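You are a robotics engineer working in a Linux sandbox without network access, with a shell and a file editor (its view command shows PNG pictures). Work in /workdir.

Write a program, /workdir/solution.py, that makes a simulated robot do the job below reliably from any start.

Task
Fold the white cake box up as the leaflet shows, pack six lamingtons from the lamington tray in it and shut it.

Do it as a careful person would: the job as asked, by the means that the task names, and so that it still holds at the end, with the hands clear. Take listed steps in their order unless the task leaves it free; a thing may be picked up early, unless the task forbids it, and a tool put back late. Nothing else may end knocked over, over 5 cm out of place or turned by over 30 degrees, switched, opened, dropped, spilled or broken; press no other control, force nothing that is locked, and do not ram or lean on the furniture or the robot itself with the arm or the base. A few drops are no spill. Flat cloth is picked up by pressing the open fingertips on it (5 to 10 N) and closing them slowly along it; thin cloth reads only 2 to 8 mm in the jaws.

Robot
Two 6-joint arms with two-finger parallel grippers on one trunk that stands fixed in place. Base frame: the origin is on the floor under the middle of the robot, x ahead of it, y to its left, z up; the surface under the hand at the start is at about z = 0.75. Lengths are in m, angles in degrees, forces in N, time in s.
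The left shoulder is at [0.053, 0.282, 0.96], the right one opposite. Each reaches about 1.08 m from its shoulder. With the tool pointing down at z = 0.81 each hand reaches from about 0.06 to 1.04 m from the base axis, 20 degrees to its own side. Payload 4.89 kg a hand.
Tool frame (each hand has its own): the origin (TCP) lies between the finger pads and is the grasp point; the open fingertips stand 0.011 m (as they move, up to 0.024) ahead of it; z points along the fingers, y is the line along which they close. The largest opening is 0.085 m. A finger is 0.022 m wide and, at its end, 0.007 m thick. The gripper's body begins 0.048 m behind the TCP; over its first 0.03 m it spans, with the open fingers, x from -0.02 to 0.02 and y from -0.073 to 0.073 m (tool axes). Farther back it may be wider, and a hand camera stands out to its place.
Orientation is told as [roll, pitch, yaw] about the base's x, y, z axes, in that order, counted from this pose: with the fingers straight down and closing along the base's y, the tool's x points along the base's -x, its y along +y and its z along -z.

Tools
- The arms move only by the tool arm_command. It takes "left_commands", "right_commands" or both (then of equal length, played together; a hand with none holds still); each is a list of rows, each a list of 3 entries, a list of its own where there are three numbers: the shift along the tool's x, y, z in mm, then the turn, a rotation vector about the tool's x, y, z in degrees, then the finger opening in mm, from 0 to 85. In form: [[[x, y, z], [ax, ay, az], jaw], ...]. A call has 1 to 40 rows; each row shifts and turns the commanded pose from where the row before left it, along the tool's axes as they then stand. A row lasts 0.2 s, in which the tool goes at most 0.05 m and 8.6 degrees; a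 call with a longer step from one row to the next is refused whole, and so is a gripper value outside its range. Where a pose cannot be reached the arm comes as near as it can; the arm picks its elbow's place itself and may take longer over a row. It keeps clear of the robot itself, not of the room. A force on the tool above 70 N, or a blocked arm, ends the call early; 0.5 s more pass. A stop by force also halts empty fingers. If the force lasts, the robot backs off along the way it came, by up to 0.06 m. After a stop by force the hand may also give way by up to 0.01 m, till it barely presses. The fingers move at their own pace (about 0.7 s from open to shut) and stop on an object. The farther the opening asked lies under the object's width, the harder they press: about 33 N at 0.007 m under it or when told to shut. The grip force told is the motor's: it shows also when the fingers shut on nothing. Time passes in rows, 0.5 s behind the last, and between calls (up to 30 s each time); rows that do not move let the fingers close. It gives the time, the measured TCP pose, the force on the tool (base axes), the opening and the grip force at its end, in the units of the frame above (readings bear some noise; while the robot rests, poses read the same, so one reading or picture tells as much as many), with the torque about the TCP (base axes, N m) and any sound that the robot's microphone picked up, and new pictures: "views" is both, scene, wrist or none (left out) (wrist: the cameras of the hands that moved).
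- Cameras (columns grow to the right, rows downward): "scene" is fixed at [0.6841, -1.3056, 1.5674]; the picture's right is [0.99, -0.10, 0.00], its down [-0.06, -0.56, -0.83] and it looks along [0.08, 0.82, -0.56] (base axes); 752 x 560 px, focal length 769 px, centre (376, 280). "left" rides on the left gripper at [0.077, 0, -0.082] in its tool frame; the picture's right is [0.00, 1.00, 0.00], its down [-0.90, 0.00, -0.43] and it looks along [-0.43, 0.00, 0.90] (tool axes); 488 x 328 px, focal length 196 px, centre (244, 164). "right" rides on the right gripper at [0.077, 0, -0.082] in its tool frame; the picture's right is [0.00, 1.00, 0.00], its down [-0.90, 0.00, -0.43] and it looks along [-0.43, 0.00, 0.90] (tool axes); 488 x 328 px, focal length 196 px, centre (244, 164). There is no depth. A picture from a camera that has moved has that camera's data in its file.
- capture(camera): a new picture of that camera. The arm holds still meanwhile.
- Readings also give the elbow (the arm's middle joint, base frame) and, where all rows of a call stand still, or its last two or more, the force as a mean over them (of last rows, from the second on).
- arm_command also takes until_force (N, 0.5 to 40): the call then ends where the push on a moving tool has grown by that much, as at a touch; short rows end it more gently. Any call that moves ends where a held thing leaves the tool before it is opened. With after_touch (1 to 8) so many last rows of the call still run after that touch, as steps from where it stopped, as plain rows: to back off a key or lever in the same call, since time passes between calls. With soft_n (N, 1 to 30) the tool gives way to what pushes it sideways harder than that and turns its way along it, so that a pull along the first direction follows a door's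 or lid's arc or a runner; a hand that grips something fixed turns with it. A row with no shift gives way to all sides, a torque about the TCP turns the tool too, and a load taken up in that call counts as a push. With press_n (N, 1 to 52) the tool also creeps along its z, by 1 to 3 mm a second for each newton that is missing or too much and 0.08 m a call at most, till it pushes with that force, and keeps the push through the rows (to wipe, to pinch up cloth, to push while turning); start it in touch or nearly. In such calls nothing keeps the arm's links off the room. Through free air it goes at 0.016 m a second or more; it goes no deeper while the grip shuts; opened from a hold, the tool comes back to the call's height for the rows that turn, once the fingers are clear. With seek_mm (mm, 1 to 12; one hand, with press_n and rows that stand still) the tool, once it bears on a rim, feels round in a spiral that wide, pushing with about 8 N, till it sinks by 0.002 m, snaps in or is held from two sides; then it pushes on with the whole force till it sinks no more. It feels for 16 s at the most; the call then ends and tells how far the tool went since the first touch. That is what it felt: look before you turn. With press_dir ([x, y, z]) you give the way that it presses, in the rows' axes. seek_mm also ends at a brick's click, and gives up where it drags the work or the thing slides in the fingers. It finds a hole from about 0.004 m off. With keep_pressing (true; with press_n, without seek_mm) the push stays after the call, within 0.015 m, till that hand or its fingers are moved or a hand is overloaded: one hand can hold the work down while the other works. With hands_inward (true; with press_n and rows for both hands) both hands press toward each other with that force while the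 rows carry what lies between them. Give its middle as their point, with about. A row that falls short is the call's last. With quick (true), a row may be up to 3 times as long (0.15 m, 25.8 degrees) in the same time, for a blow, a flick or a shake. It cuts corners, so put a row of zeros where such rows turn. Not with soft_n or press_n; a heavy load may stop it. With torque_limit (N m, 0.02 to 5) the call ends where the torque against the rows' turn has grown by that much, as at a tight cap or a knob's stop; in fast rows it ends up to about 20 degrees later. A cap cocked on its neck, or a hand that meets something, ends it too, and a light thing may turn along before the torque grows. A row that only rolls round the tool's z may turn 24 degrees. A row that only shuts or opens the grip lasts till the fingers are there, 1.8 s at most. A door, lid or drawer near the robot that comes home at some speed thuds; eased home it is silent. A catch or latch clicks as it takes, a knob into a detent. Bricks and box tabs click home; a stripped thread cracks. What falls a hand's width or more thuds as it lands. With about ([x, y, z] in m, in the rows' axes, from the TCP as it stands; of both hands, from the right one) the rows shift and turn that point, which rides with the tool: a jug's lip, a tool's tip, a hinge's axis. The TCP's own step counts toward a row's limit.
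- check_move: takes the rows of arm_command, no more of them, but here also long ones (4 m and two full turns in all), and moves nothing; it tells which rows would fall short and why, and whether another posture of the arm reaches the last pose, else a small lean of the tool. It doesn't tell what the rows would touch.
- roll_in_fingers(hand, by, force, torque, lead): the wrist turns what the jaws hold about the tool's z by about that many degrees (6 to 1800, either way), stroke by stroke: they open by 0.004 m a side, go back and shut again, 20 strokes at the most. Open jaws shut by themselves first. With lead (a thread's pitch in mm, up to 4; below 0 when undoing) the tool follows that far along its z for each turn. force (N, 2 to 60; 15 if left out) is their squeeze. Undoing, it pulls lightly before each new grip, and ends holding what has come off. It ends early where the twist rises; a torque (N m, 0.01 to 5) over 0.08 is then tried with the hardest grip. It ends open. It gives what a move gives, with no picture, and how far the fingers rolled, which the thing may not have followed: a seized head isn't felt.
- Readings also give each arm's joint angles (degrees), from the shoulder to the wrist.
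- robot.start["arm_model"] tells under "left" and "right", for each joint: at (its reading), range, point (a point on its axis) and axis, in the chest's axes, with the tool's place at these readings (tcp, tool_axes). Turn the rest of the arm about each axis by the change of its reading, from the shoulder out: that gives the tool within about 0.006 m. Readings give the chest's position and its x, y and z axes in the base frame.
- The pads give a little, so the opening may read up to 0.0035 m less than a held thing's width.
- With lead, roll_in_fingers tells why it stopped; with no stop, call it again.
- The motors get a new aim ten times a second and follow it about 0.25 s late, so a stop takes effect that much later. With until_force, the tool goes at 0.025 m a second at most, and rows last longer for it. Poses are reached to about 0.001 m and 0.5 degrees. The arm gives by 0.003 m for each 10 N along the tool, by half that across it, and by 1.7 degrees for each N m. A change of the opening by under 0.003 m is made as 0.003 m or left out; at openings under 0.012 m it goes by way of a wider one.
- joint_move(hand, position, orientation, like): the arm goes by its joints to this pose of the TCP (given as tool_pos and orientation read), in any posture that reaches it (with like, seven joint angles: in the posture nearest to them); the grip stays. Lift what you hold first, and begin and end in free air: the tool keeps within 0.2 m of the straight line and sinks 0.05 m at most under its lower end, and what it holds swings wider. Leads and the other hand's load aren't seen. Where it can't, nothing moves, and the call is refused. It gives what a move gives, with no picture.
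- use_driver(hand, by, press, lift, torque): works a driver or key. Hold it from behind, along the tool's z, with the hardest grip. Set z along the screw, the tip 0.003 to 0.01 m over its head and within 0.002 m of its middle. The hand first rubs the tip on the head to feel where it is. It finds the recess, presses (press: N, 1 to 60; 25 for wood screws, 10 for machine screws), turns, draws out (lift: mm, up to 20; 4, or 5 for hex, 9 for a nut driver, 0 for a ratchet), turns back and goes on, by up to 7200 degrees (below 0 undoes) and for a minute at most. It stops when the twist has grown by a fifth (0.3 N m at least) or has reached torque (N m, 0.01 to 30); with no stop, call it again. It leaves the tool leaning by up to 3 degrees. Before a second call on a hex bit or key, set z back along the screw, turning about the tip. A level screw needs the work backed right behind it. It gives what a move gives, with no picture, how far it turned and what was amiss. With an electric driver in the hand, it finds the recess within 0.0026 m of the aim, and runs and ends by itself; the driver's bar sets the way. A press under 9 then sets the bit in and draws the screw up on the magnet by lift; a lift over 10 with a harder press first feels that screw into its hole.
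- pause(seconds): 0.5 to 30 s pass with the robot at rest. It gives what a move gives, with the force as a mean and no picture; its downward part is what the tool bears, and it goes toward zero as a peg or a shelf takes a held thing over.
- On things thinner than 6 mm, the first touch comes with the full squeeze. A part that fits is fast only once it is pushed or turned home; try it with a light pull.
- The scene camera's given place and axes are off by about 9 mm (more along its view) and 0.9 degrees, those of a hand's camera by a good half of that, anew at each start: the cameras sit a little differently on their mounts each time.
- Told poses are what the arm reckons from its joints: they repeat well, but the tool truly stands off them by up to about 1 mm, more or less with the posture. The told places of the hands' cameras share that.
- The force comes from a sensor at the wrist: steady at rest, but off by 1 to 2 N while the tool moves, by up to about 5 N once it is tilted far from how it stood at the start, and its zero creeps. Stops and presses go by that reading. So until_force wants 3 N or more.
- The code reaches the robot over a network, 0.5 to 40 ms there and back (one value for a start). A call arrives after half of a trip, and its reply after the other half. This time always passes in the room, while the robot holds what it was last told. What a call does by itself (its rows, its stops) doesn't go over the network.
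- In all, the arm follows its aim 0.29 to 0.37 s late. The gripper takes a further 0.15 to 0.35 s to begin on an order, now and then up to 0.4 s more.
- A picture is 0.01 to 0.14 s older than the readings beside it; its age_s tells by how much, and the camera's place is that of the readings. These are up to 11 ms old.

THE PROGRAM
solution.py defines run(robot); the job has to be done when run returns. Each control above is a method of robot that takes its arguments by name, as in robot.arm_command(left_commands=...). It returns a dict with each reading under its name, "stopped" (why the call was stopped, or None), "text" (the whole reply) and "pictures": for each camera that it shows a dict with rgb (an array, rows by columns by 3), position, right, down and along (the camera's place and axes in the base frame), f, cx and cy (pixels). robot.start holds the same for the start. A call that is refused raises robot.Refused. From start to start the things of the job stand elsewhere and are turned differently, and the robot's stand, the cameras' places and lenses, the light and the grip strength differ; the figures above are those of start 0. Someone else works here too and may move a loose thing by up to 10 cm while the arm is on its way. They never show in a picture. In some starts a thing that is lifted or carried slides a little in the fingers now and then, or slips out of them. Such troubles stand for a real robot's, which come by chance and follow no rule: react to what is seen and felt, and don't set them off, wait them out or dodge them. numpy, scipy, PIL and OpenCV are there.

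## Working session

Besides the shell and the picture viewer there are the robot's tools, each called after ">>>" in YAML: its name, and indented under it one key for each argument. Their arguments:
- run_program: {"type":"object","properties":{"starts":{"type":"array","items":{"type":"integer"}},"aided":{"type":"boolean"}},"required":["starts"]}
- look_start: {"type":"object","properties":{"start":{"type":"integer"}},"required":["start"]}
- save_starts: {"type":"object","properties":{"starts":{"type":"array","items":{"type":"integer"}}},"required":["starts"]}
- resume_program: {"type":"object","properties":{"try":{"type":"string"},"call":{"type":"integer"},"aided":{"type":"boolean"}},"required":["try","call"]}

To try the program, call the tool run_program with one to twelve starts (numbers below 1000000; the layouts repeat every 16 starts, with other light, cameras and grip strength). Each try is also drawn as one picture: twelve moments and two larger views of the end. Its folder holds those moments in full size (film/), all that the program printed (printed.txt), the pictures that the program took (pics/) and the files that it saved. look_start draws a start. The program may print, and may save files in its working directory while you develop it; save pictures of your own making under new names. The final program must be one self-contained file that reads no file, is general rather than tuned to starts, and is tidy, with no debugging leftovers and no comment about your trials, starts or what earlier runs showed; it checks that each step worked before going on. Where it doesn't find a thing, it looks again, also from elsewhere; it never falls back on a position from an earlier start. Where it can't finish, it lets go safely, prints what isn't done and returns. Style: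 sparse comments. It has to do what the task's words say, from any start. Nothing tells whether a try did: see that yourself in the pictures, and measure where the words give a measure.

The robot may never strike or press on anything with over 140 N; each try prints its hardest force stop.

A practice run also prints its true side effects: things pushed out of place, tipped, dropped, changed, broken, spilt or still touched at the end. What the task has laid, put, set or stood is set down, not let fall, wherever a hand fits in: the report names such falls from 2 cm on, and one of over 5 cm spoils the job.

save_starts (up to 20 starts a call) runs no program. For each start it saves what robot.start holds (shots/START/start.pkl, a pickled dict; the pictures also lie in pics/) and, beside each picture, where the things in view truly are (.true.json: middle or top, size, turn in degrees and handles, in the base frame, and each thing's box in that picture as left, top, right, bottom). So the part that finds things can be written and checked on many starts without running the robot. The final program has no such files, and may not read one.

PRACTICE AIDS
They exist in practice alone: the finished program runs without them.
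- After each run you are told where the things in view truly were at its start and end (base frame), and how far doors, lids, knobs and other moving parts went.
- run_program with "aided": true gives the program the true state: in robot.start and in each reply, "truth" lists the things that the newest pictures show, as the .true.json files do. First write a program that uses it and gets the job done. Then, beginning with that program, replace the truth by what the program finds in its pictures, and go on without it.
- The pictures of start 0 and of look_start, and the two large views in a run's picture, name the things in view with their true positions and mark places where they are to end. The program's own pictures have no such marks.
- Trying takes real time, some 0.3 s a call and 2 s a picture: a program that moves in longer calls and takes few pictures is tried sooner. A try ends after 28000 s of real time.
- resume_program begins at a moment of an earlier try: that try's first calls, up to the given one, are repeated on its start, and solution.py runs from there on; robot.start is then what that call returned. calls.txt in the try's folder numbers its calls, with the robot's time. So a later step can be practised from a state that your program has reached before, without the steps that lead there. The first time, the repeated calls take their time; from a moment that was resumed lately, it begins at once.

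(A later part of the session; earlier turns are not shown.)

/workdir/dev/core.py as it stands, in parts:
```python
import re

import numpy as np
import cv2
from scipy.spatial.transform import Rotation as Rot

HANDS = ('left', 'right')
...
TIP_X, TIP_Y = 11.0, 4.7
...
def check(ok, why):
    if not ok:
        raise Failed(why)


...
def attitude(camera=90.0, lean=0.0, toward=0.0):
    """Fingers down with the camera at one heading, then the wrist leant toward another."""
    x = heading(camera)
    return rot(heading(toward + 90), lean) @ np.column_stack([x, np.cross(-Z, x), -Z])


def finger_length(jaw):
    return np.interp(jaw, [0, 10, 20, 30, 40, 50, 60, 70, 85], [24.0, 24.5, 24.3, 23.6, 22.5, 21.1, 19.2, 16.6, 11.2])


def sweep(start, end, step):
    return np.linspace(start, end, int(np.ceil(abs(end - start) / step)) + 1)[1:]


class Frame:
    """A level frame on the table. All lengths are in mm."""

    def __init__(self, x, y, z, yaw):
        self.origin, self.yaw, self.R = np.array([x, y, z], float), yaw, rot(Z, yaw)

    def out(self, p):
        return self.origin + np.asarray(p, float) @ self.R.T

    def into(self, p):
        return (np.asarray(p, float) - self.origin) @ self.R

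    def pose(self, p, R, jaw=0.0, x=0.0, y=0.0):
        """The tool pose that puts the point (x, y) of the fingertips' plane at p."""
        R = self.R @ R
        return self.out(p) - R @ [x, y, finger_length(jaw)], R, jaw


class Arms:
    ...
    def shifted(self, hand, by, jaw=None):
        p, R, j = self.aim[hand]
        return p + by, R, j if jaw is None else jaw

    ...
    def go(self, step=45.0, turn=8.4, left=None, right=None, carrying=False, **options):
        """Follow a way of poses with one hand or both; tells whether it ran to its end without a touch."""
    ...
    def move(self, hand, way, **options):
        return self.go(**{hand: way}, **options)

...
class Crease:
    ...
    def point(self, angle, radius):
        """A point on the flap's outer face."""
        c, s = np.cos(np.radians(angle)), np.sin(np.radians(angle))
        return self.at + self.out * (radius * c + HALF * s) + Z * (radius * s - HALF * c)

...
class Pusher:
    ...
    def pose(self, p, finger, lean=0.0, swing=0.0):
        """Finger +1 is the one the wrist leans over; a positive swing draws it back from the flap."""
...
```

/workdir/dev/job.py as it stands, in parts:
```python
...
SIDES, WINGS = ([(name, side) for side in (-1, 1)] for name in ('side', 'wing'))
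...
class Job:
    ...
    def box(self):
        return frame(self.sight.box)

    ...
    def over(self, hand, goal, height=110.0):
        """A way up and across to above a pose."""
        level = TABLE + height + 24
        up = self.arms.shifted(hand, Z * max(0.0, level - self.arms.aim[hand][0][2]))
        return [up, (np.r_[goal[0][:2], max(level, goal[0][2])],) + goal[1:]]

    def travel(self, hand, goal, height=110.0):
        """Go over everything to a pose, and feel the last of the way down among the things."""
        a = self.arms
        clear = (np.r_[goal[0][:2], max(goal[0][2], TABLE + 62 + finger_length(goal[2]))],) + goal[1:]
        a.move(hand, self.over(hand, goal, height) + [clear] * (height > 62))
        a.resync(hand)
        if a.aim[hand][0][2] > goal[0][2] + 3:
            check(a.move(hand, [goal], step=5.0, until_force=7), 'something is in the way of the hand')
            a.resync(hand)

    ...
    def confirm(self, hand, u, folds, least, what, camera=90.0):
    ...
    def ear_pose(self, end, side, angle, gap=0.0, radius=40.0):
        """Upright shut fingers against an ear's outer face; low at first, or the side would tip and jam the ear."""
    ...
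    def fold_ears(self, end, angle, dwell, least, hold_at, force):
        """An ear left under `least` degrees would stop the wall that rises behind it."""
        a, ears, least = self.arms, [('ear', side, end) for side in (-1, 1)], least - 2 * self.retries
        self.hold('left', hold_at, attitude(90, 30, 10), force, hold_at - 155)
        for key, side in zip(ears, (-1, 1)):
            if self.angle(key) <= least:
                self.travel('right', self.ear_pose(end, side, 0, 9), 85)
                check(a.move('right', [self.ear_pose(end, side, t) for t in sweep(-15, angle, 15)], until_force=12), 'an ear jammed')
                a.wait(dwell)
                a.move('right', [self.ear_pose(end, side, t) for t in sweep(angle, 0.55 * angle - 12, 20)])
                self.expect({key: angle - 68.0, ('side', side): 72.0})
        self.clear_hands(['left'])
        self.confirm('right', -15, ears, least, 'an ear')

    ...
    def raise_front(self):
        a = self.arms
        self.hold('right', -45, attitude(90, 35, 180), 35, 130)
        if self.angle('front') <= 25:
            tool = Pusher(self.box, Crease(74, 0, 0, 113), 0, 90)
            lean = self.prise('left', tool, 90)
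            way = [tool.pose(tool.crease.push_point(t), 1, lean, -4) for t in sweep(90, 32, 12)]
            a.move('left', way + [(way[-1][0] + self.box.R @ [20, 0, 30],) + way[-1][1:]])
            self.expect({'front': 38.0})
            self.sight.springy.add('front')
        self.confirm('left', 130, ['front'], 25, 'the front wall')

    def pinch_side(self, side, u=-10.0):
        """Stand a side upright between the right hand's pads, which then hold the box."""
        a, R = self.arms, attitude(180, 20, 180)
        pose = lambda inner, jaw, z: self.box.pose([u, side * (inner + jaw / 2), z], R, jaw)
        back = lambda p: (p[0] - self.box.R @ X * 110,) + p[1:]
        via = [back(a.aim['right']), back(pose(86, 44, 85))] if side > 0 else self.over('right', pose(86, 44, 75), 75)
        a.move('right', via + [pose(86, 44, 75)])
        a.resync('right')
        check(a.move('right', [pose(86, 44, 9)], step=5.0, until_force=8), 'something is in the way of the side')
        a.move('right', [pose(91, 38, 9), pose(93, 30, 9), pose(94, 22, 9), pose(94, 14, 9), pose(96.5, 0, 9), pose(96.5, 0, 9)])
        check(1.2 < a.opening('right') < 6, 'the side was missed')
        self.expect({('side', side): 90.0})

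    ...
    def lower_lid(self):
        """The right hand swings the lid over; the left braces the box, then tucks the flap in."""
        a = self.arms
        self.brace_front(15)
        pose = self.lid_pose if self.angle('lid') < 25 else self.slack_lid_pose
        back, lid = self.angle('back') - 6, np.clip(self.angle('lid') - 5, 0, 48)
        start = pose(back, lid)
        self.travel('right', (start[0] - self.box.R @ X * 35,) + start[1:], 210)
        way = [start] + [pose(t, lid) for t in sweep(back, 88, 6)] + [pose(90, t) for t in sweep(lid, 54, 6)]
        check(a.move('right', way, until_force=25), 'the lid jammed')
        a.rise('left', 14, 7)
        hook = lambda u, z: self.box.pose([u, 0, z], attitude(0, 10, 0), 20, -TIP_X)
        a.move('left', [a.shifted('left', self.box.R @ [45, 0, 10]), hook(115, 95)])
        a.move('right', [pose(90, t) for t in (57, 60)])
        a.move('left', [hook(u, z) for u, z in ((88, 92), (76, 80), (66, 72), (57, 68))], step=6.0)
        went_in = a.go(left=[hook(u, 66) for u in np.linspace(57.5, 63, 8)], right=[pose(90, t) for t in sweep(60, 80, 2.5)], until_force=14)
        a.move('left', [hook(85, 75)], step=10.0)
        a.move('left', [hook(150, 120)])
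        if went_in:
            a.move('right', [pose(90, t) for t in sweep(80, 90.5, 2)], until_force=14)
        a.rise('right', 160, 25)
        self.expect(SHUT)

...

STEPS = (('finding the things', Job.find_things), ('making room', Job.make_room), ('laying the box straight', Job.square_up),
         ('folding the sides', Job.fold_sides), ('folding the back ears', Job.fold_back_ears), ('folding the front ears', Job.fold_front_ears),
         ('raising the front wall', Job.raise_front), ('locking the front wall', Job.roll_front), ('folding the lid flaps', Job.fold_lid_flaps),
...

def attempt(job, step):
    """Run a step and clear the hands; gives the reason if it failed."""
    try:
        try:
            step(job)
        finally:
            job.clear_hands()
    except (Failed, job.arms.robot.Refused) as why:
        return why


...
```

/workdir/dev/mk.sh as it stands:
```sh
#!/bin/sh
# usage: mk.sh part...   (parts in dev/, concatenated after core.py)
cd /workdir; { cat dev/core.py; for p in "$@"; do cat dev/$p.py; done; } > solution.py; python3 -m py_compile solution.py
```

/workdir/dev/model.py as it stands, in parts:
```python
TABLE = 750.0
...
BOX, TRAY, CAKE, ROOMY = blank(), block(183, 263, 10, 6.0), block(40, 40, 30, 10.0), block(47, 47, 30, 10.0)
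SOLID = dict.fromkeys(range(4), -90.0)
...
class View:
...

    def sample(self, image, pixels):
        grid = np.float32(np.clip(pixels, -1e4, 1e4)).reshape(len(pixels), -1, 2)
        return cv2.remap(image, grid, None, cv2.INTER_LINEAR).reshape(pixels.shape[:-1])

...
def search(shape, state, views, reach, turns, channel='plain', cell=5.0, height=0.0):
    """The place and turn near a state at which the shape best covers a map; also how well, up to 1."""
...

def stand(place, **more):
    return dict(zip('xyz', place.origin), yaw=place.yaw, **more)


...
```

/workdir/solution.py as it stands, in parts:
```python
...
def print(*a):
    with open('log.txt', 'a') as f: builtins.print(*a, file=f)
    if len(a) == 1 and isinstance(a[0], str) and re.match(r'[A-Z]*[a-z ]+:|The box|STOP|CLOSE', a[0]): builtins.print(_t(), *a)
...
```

```bash
cd /workdir && cut -c1-150 runs/068_start13/log.txt | grep -v " [lr] box.*sh0.[6-9].* back=2[0-9].* lid=" ; grep -A3 "== raise_back" runs/068_start13/log.txt | tail -1
```

```text
== raise_back
507s #1 r box 711 -86 90.0 sh0.72 err[ 0.5  0.3 -0. ] back=9/11 lid=0/-2
513s #2 r box 710 -86 90.1 sh0.77 err[0.3 0.3 0.1] back=9 lid=1/-2
536s #3 r box 711 -86 90.3 sh0.74 err[-0.1  0.1  0.3] back=33 lid=3/0
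== pack
544s #4 l box 710 -86 90.2 sh0.74 err[-1.1  0.4  0.2] back=32 lid=4
  558s pick #6 [806.9 154.  754. ] 160 j60 -> [0.  1.5 0. ] 6 grip 1.1 j37.7
562s #7 r box 712 -86 89.8 sh0.87 err[ 0.6 -0.4 -0.2] back=31/35 lid=4
  568s set_down True z15.5
570s #8 l box 710 -85 90.3 sh0.74 err[-1.4  0.7  0.3] back=31 lid=5/0
  581s pick #10 [736.3 179.6 754. ] 160 j60 -> [-1.5 -1.5  0. ] -3 grip 1.0 j37.7
584s #11 r box 712 -86 89.8 sh0.89 err[ 0.6 -0.5 -0.2] back=31/35 lid=4
  591s set_down True z14.3
592s #12 l box 710 -85 90.3 sh0.74 err[-1.3  0.6  0.3] back=31 lid=5/0
  605s pick #14 [663.  201.5 754. ] 80 j60 -> [0.  1.5 0. ] -6 grip 1.3 j37.7
609s #15 r box 710 -87 90.2 sh0.83 err[-0.7 -0.7  0.2] back=32/35 lid=4
  615s set_down True z14.5
617s #16 l box 708 -85 90.4 sh0.73 err[-1.6  0.6  0.4] back=31 lid=5/0
  628s pick #18 [831.2 226.4 754. ] 160 j60 -> [0. 0. 0.] -3 grip 1.1 j38.0
632s #19 r box 709 -86 90.1 sh0.89 err[-0.8 -0.1  0.1] back=33/34 lid=3
  638s set_down True z15.0
640s #20 l box 708 -85 90.4 sh0.72 err[-1.7  0.8  0.4] back=31 lid=5/0
  652s pick #22 [759.1 250.3 754. ] 75 j60 -> [1.5 1.5 0. ] 0 grip 1.0 j37.7
656s #23 r box 709 -86 90.1 sh0.86 err[-0.7 -0.   0.1] back=33 lid=3
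  662s set_down True z16.3
664s #24 l box 708 -85 90.4 sh0.71 err[-1.8  0.7  0.4] back=30 lid=6/0
  675s pick #26 [688.1 273.2 754. ] 160 j60 -> [0.  1.5 0. ] -3 grip 1.6 j37.7
679s #27 r box 709 -86 90.3 sh0.83 err[-1.1  0.2  0.3] back=33/34 lid=2
  685s set_down True z16.0
687s #28 l box 707 -85 90.5 sh0.73 err[-1.1  0.9  0.5] back=30 lid=6/0
== shut
693s #29 r box 709 -84 90.1 sh0.82 err[0.8 1.8 0.1] back=35 flap=60 lid=7
696s #30 r box 709 -86 90.2 sh0.75 err[0.5 0.2 0.2] back=34/34 lid=1/0
701s #31 r box 708 -86 90.3 sh0.76 err[0.1 0.1 0.3] back=34 lid=1
  730s force r [-5.   0.4 75.9] F[-3.   1.9  9.1] j20.0
  734s force r [-2.2  0.6 62.5] F[0.1 1.3 5.8] j20.0
740s #32 r box 711 -81 90.5 sh0.79 err[1.9 2.7 0.5] back=86 flap=59/90 lid=94/90
751s #33 r box 711 -81 90.5 sh0.74 err[1.8 2.7 0.5] back=86 flap=90/89 lid=93/91
== return_tray
536s #3 r box 711 -86 90.3 sh0.74 err[-0.1  0.1  0.3] back=33 lid=3/0
```

```bash
cd /workdir
dev/mk.sh model job; python3 -m pyflakes solution.py 2>&1 | head; awk 'length>130 {print FILENAME":"FNR": "length}' dev/core.py dev/model.py dev/job.py | tr '\n' ' '; echo; grep -n "stand(.*=" solution.py | head; python3 - <<'E'
import ast,re,collections
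s=open('/workdir/solution.py').read(); t=ast.parse(s)
words=collections.Counter(re.findall(r'\w+',s))
for n in ast.walk(t):
    if isinstance(n,(ast.FunctionDef,ast.ClassDef)) and words[n.name]<2: print('unused',n.name)
    if isinstance(n,ast.FunctionDef):
        body=' '.join(ast.unparse(b) for b in n.body)
        for a in n.args.args:
            if not re.search(r'\b'+a.arg+r'\b',body): print('unused arg',n.name,a.arg)
    if isinstance(n,ast.Name) and isinstance(n.ctx,ast.Store) and words[n.id]<2: print('unused var',n.id)
    if isinstance(n,ast.Attribute) and isinstance(n.ctx,ast.Store) and words[n.attr]<2: print('unused attr',n.attr)
E
awk 'length>130 {print FILENAME":"FNR": "$0}' dev/core.py dev/model.py dev/job.py
```

```text
python3.13: No module named pyflakes
dev/model.py:108: 138 dev/model.py:154: 131 dev/model.py:323: 131 dev/job.py:7: 135 dev/job.py:8: 131 dev/job.py:108: 135 dev/job.py:297: 133 dev/job.py:347: 136 dev/job.py:416: 132 dev/job.py:432: 153 dev/job.py:556: 141 dev/job.py:600: 143 dev/job.py:601: 144 dev/job.py:602: 150 
unused run
unused arg sample self
dev/model.py:108:             panels['ear', side, end] = (('side', side), (0, -side * end * 71, 0), -side * end * 90, [(s, side * end * t) for s, t in ear])
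dev/model.py:154:         return d[..., :2] / np.maximum(d[..., 2:], 1e-3) * self.picture['f'] + [self.picture['cx'] - 0.5, self.picture['cy'] - 0.5]
dev/model.py:323:         self.tray, score = search(TRAY, stand(Frame(x, y, TABLE, 0)) | SOLID, views + [scene], 130, np.arange(0, 180, 4.0), 'dull')
dev/job.py:7: LOCKED = {'front': 90.0, 'ridge': 87.0, 'inner': 92.0} | dict.fromkeys(SIDES + [('ear', s, e) for s in (-1, 1) for e in (-1, 1)], 89.0)
dev/job.py:8: AJAR = [dict(back=back, lid=lid, flap=59.0) for back, lid in ((25, 0), (38, 15), (50, 30), (50, 50), (70, 55), (90, 55), (90, 72))]
dev/job.py:108:             a.go(**{hand: [Frame(660, side * y, TABLE, 180).pose([0, 0, 280], attitude(0), 85)] for hand, side in zip(HANDS, (1, -1))})
dev/job.py:297:                 check(a.move('right', [self.ear_pose(end, side, t) for t in sweep(-15, angle, 15)], until_force=12), 'an ear jammed')
dev/job.py:347:         a.move('left', [(start[0] + self.box.R @ [15, 0, 110],) + start[1:], (start[0] + self.box.R @ [15, 0, 30],) + start[1:], start])
dev/job.py:416:             edge = lambda t, r=reach: self.box.pose(chain.point(t, r), attitude(0, np.interp(t, [5, 70], [45, 15]), 180), 20, TIP_X)
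dev/job.py:432:         walls = np.array([self.box.out([u, v, 0]) for u in np.linspace(-69, 66, 15) for v in np.linspace(-95, 95, 20) if u in (-69, 66) or abs(v) == 95])
dev/job.py:556:         went_in = a.go(left=[hook(u, 66) for u in np.linspace(57.5, 63, 8)], right=[pose(90, t) for t in sweep(60, 80, 2.5)], until_force=14)
dev/job.py:600:          ('folding the sides', Job.fold_sides), ('folding the back ears', Job.fold_back_ears), ('folding the front ears', Job.fold_front_ears),
dev/job.py:601:          ('raising the front wall', Job.raise_front), ('locking the front wall', Job.roll_front), ('folding the lid flaps', Job.fold_lid_flaps),
dev/job.py:602:          ('raising the back wall', Job.raise_back), ('packing', Job.pack), ('shutting the lid', Job.shut), ('putting the tray back', Job.return_tray))
```

```bash
cd /workdir && cp dev/job.py dev/job_068.py && cp dev/model.py dev/model_068.py && cp dev/core.py dev/core_068.py && grep -n "\[1:\]\|\.sample(" dev/core.py dev/model.py dev/job.py | cut -c1-190 && python3 - <<'E'
def edit(p, pairs):
    s=open(p).read()
    for a,b in pairs:
        assert s.count(a)==1,(s.count(a),a)
        s=s.replace(a,b)
    open(p,'w').write(s)
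edit('dev/core.py',[
("import re\n\nimport numpy as np\nimport cv2\n",'"""Fold the cake box, pack six lamingtons in it and shut it. Lengths are in mm, angles in degrees."""\nimport re\n\nimport cv2\nimport numpy as np\n'),
('    """A level frame on the table. All lengths are in mm."""','    """A level frame on the table."""'),
('''class Frame:''','''def offset(pose, by):
    return pose[0] + by, pose[1], pose[2]


def no_lower(pose, z):
    return offset(pose, Z * max(0.0, z - pose[0][2]))


class Frame:'''),
])
edit('dev/model.py',[
('''            panels['ear', side, end] = (('side', side), (0, -side * end * 71, 0), -side * end * 90, [(s, side * end * t) for s, t in ear])
''','''            k = side * end
            panels['ear', side, end] = (('side', side), (0, -k * 71, 0), -k * 90, [(s, k * t) for s, t in ear])
'''),
('''        return d[..., :2] / np.maximum(d[..., 2:], 1e-3) * self.picture['f'] + [self.picture['cx'] - 0.5, self.picture['cy'] - 0.5]
''','''        centre = [self.picture['cx'] - 0.5, self.picture['cy'] - 0.5]
        return d[..., :2] / np.maximum(d[..., 2:], 1e-3) * self.picture['f'] + centre
'''),
('''    def sample(self, image, pixels):''','''    @staticmethod
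    def sample(image, pixels):'''),
('''        self.tray, score = search(TRAY, stand(Frame(x, y, TABLE, 0)) | SOLID, views + [scene], 130, np.arange(0, 180, 4.0), 'dull')
''','''        guess = stand(Frame(x, y, TABLE, 0)) | SOLID
        self.tray, score = search(TRAY, guess, views + [scene], 130, np.arange(0, 180, 4.0), 'dull')
'''),
('''def stand(place, **more):
    return dict(zip('xyz', place.origin), yaw=place.yaw, **more)''','''def stand(place):
    return dict(zip('xyz', place.origin), yaw=place.yaw)'''),
])
edit('dev/job.py',[
('''LOCKED = {'front': 90.0, 'ridge': 87.0, 'inner': 92.0} | dict.fromkeys(SIDES + [('ear', s, e) for s in (-1, 1) for e in (-1, 1)], 89.0)
AJAR = [dict(back=back, lid=lid, flap=59.0) for back, lid in ((25, 0), (38, 15), (50, 30), (50, 50), (70, 55), (90, 55), (90, 72))]
''','''EARS = {end: [('ear', side, end) for side in (-1, 1)] for end in (-1, 1)}
LOCKED = dict(front=90.0, ridge=87.0, inner=92.0) | dict.fromkeys(SIDES + EARS[-1] + EARS[1], 89.0)
AJAR = [dict(back=back, lid=lid, flap=59.0)
        for back, lid in ((25, 0), (38, 15), (50, 30), (50, 50), (70, 55), (90, 55), (90, 72))]
'''),
('''        level = TABLE + height + 24
        up = self.arms.shifted(hand, Z * max(0.0, level - self.arms.aim[hand][0][2]))
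        return [up, (np.r_[goal[0][:2], max(level, goal[0][2])],) + goal[1:]]
''','''        return [no_lower(pose, TABLE + height + 24) for pose in (self.arms.aim[hand], goal)]
'''),
('''        clear = (np.r_[goal[0][:2], max(goal[0][2], TABLE + 62 + finger_length(goal[2]))],) + goal[1:]
''','''        clear = no_lower(goal, TABLE + 62 + finger_length(goal[2]))
'''),
('''            a.go(**{hand: [Frame(660, side * y, TABLE, 180).pose([0, 0, 280], attitude(0), 85)] for hand, side in zip(HANDS, (1, -1))})
''','''            left, right = ([Frame(660, side * y, TABLE, 180).pose([0, 0, 280], attitude(0), 85)] for side in (1, -1))
            a.go(left=left, right=right)
'''),
("a, ears, least = self.arms, [('ear', side, end) for side in (-1, 1)], least - 2 * self.retries","a, least = self.arms, least - 2 * self.retries"),
("zip(ears, (-1, 1))","zip(EARS[end], (-1, 1))"),
("self.confirm('right', -15, ears, least","self.confirm('right', -15, EARS[end], least"),
('''                check(a.move('right', [self.ear_pose(end, side, t) for t in sweep(-15, angle, 15)], until_force=12), 'an ear jammed')
''','''                way = [self.ear_pose(end, side, t) for t in sweep(-15, angle, 15)]
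                check(a.move('right', way, until_force=12), 'an ear jammed')
'''),
("way + [(way[-1][0] + self.box.R @ [20, 0, 30],) + way[-1][1:]])","way + [offset(way[-1], self.box.R @ [20, 0, 30])])"),
("back = lambda p: (p[0] - self.box.R @ X * 110,) + p[1:]","back = lambda p: offset(p, -self.box.R @ X * 110)"),
("[(start[0] + self.box.R @ [15, 0, 110],) + start[1:], (start[0] + self.box.R @ [15, 0, 30],) + start[1:], start]","[offset(start, self.box.R @ [15, 0, z]) for z in (110, 30)] + [start]"),
('''            edge = lambda t, r=reach: self.box.pose(chain.point(t, r), attitude(0, np.interp(t, [5, 70], [45, 15]), 180), 20, TIP_X)
''','''            leant = lambda t: attitude(0, np.interp(t, [5, 70], [45, 15]), 180)
            edge = lambda t, r=reach: self.box.pose(chain.point(t, r), leant(t), 20, TIP_X)
'''),
('''        walls = np.array([self.box.out([u, v, 0]) for u in np.linspace(-69, 66, 15) for v in np.linspace(-95, 95, 20) if u in (-69, 66) or abs(v) == 95])
''','''        walls = self.box.out([[u, v, 0] for u in np.linspace(-69, 66, 15) for v in np.linspace(-95, 95, 20)
                              if u in (-69, 66) or abs(v) == 95])
'''),
("(start[0] - self.box.R @ X * 35,) + start[1:], 210)","offset(start, -self.box.R @ X * 35), 210)"),
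('''        went_in = a.go(left=[hook(u, 66) for u in np.linspace(57.5, 63, 8)], right=[pose(90, t) for t in sweep(60, 80, 2.5)], until_force=14)
''','''        went_in = a.go(left=[hook(u, 66) for u in np.linspace(57.5, 63, 8)],
                       right=[pose(90, t) for t in sweep(60, 80, 2.5)], until_force=14)
'''),
])
s=open('dev/job.py').read()
i,j=s.index('STEPS = '),s.index('\n\n\ndef attempt')
import re
items=re.findall(r"\('[^']+', Job\.\w+\)",s[i:j])
s=s[:i]+'STEPS = (\n'+''.join(f'    {x},\n' for x in items)+')'+s[j:]
open('dev/job.py','w').write(s)
E
dev/mk.sh model job && head -c 300 solution.py && grep -n -B3 -A3 "^TABLE\|^FOLD_AT" solution.py && awk 'length>130' solution.py; dev/mk.sh model job dbg
```

```text
dev/core.py:44:    return np.linspace(start, end, int(np.ceil(abs(end - start) / step)) + 1)[1:]
dev/model.py:78:        keep = shown & (cut | bare & (slant > 0.2)) & (view.sample(view.usable, pixel) > 0.5)
dev/model.py:164:        side = lambda s: sum(self.sample(image, at + s * normal[:, None] + k * along) for k in (-1, 0, 1)) / 3
dev/model.py:165:        return (side(-1.5) - side(1.5)) * self.sample(self.usable, at)
dev/model.py:230:    return np.clip(sum(view.sample(getattr(view, channel), view.project(grid)) for view in views), -1, 1), grid
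dev/job.py:44:        return [up, (np.r_[goal[0][:2], max(level, goal[0][2])],) + goal[1:]]
dev/job.py:49:        clear = (np.r_[goal[0][:2], max(goal[0][2], TABLE + 62 + finger_length(goal[2]))],) + goal[1:]
dev/job.py:317:            a.move('left', way + [(way[-1][0] + self.box.R @ [20, 0, 30],) + way[-1][1:]])
dev/job.py:326:        back = lambda p: (p[0] - self.box.R @ X * 110,) + p[1:]
dev/job.py:347:        a.move('left', [(start[0] + self.box.R @ [15, 0, 110],) + start[1:], (start[0] + self.box.R @ [15, 0, 30],) + start[1:], start])
dev/job.py:444:        return max(options, key=lambda option: option[0])[1:]
dev/job.py:548:        self.travel('right', (start[0] - self.box.R @ X * 35,) + start[1:], 210)
"""Fold the cake box, pack six lamingtons in it and shut it. Lengths are in mm, angles in degrees."""
import re

import cv2
import numpy as np
from scipy.spatial.transform import Rotation as Rot

HANDS = ('left', 'right')
DOWN = np.diag([-1.0, 1.0, -1.0])
X, Y, Z = np.eye(3)
HALF = 1.5
TIP_X, TIP_Y 216-        return self.box.pose(p + along * finger * self.REACH, R, self.JAW, x, y)
217-
218-
219:TABLE = 750.0
220-
221-
222-def unit(v):
--
579-            self.box = best.state
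580-        return self.box is best.state
581-
582:FOLD_AT, PACK_AT = Frame(710, -200, TABLE, 90), Frame(710, -85, TABLE, 90)
583-REST = {'left': Frame(620, 230, TABLE, 180), 'right': Frame(620, -470, TABLE, 180)}
584-OTHER = dict(zip(HANDS, HANDS[::-1]))
585-SOFT_GRIPS = 37.2, 36.6, 36.0
```

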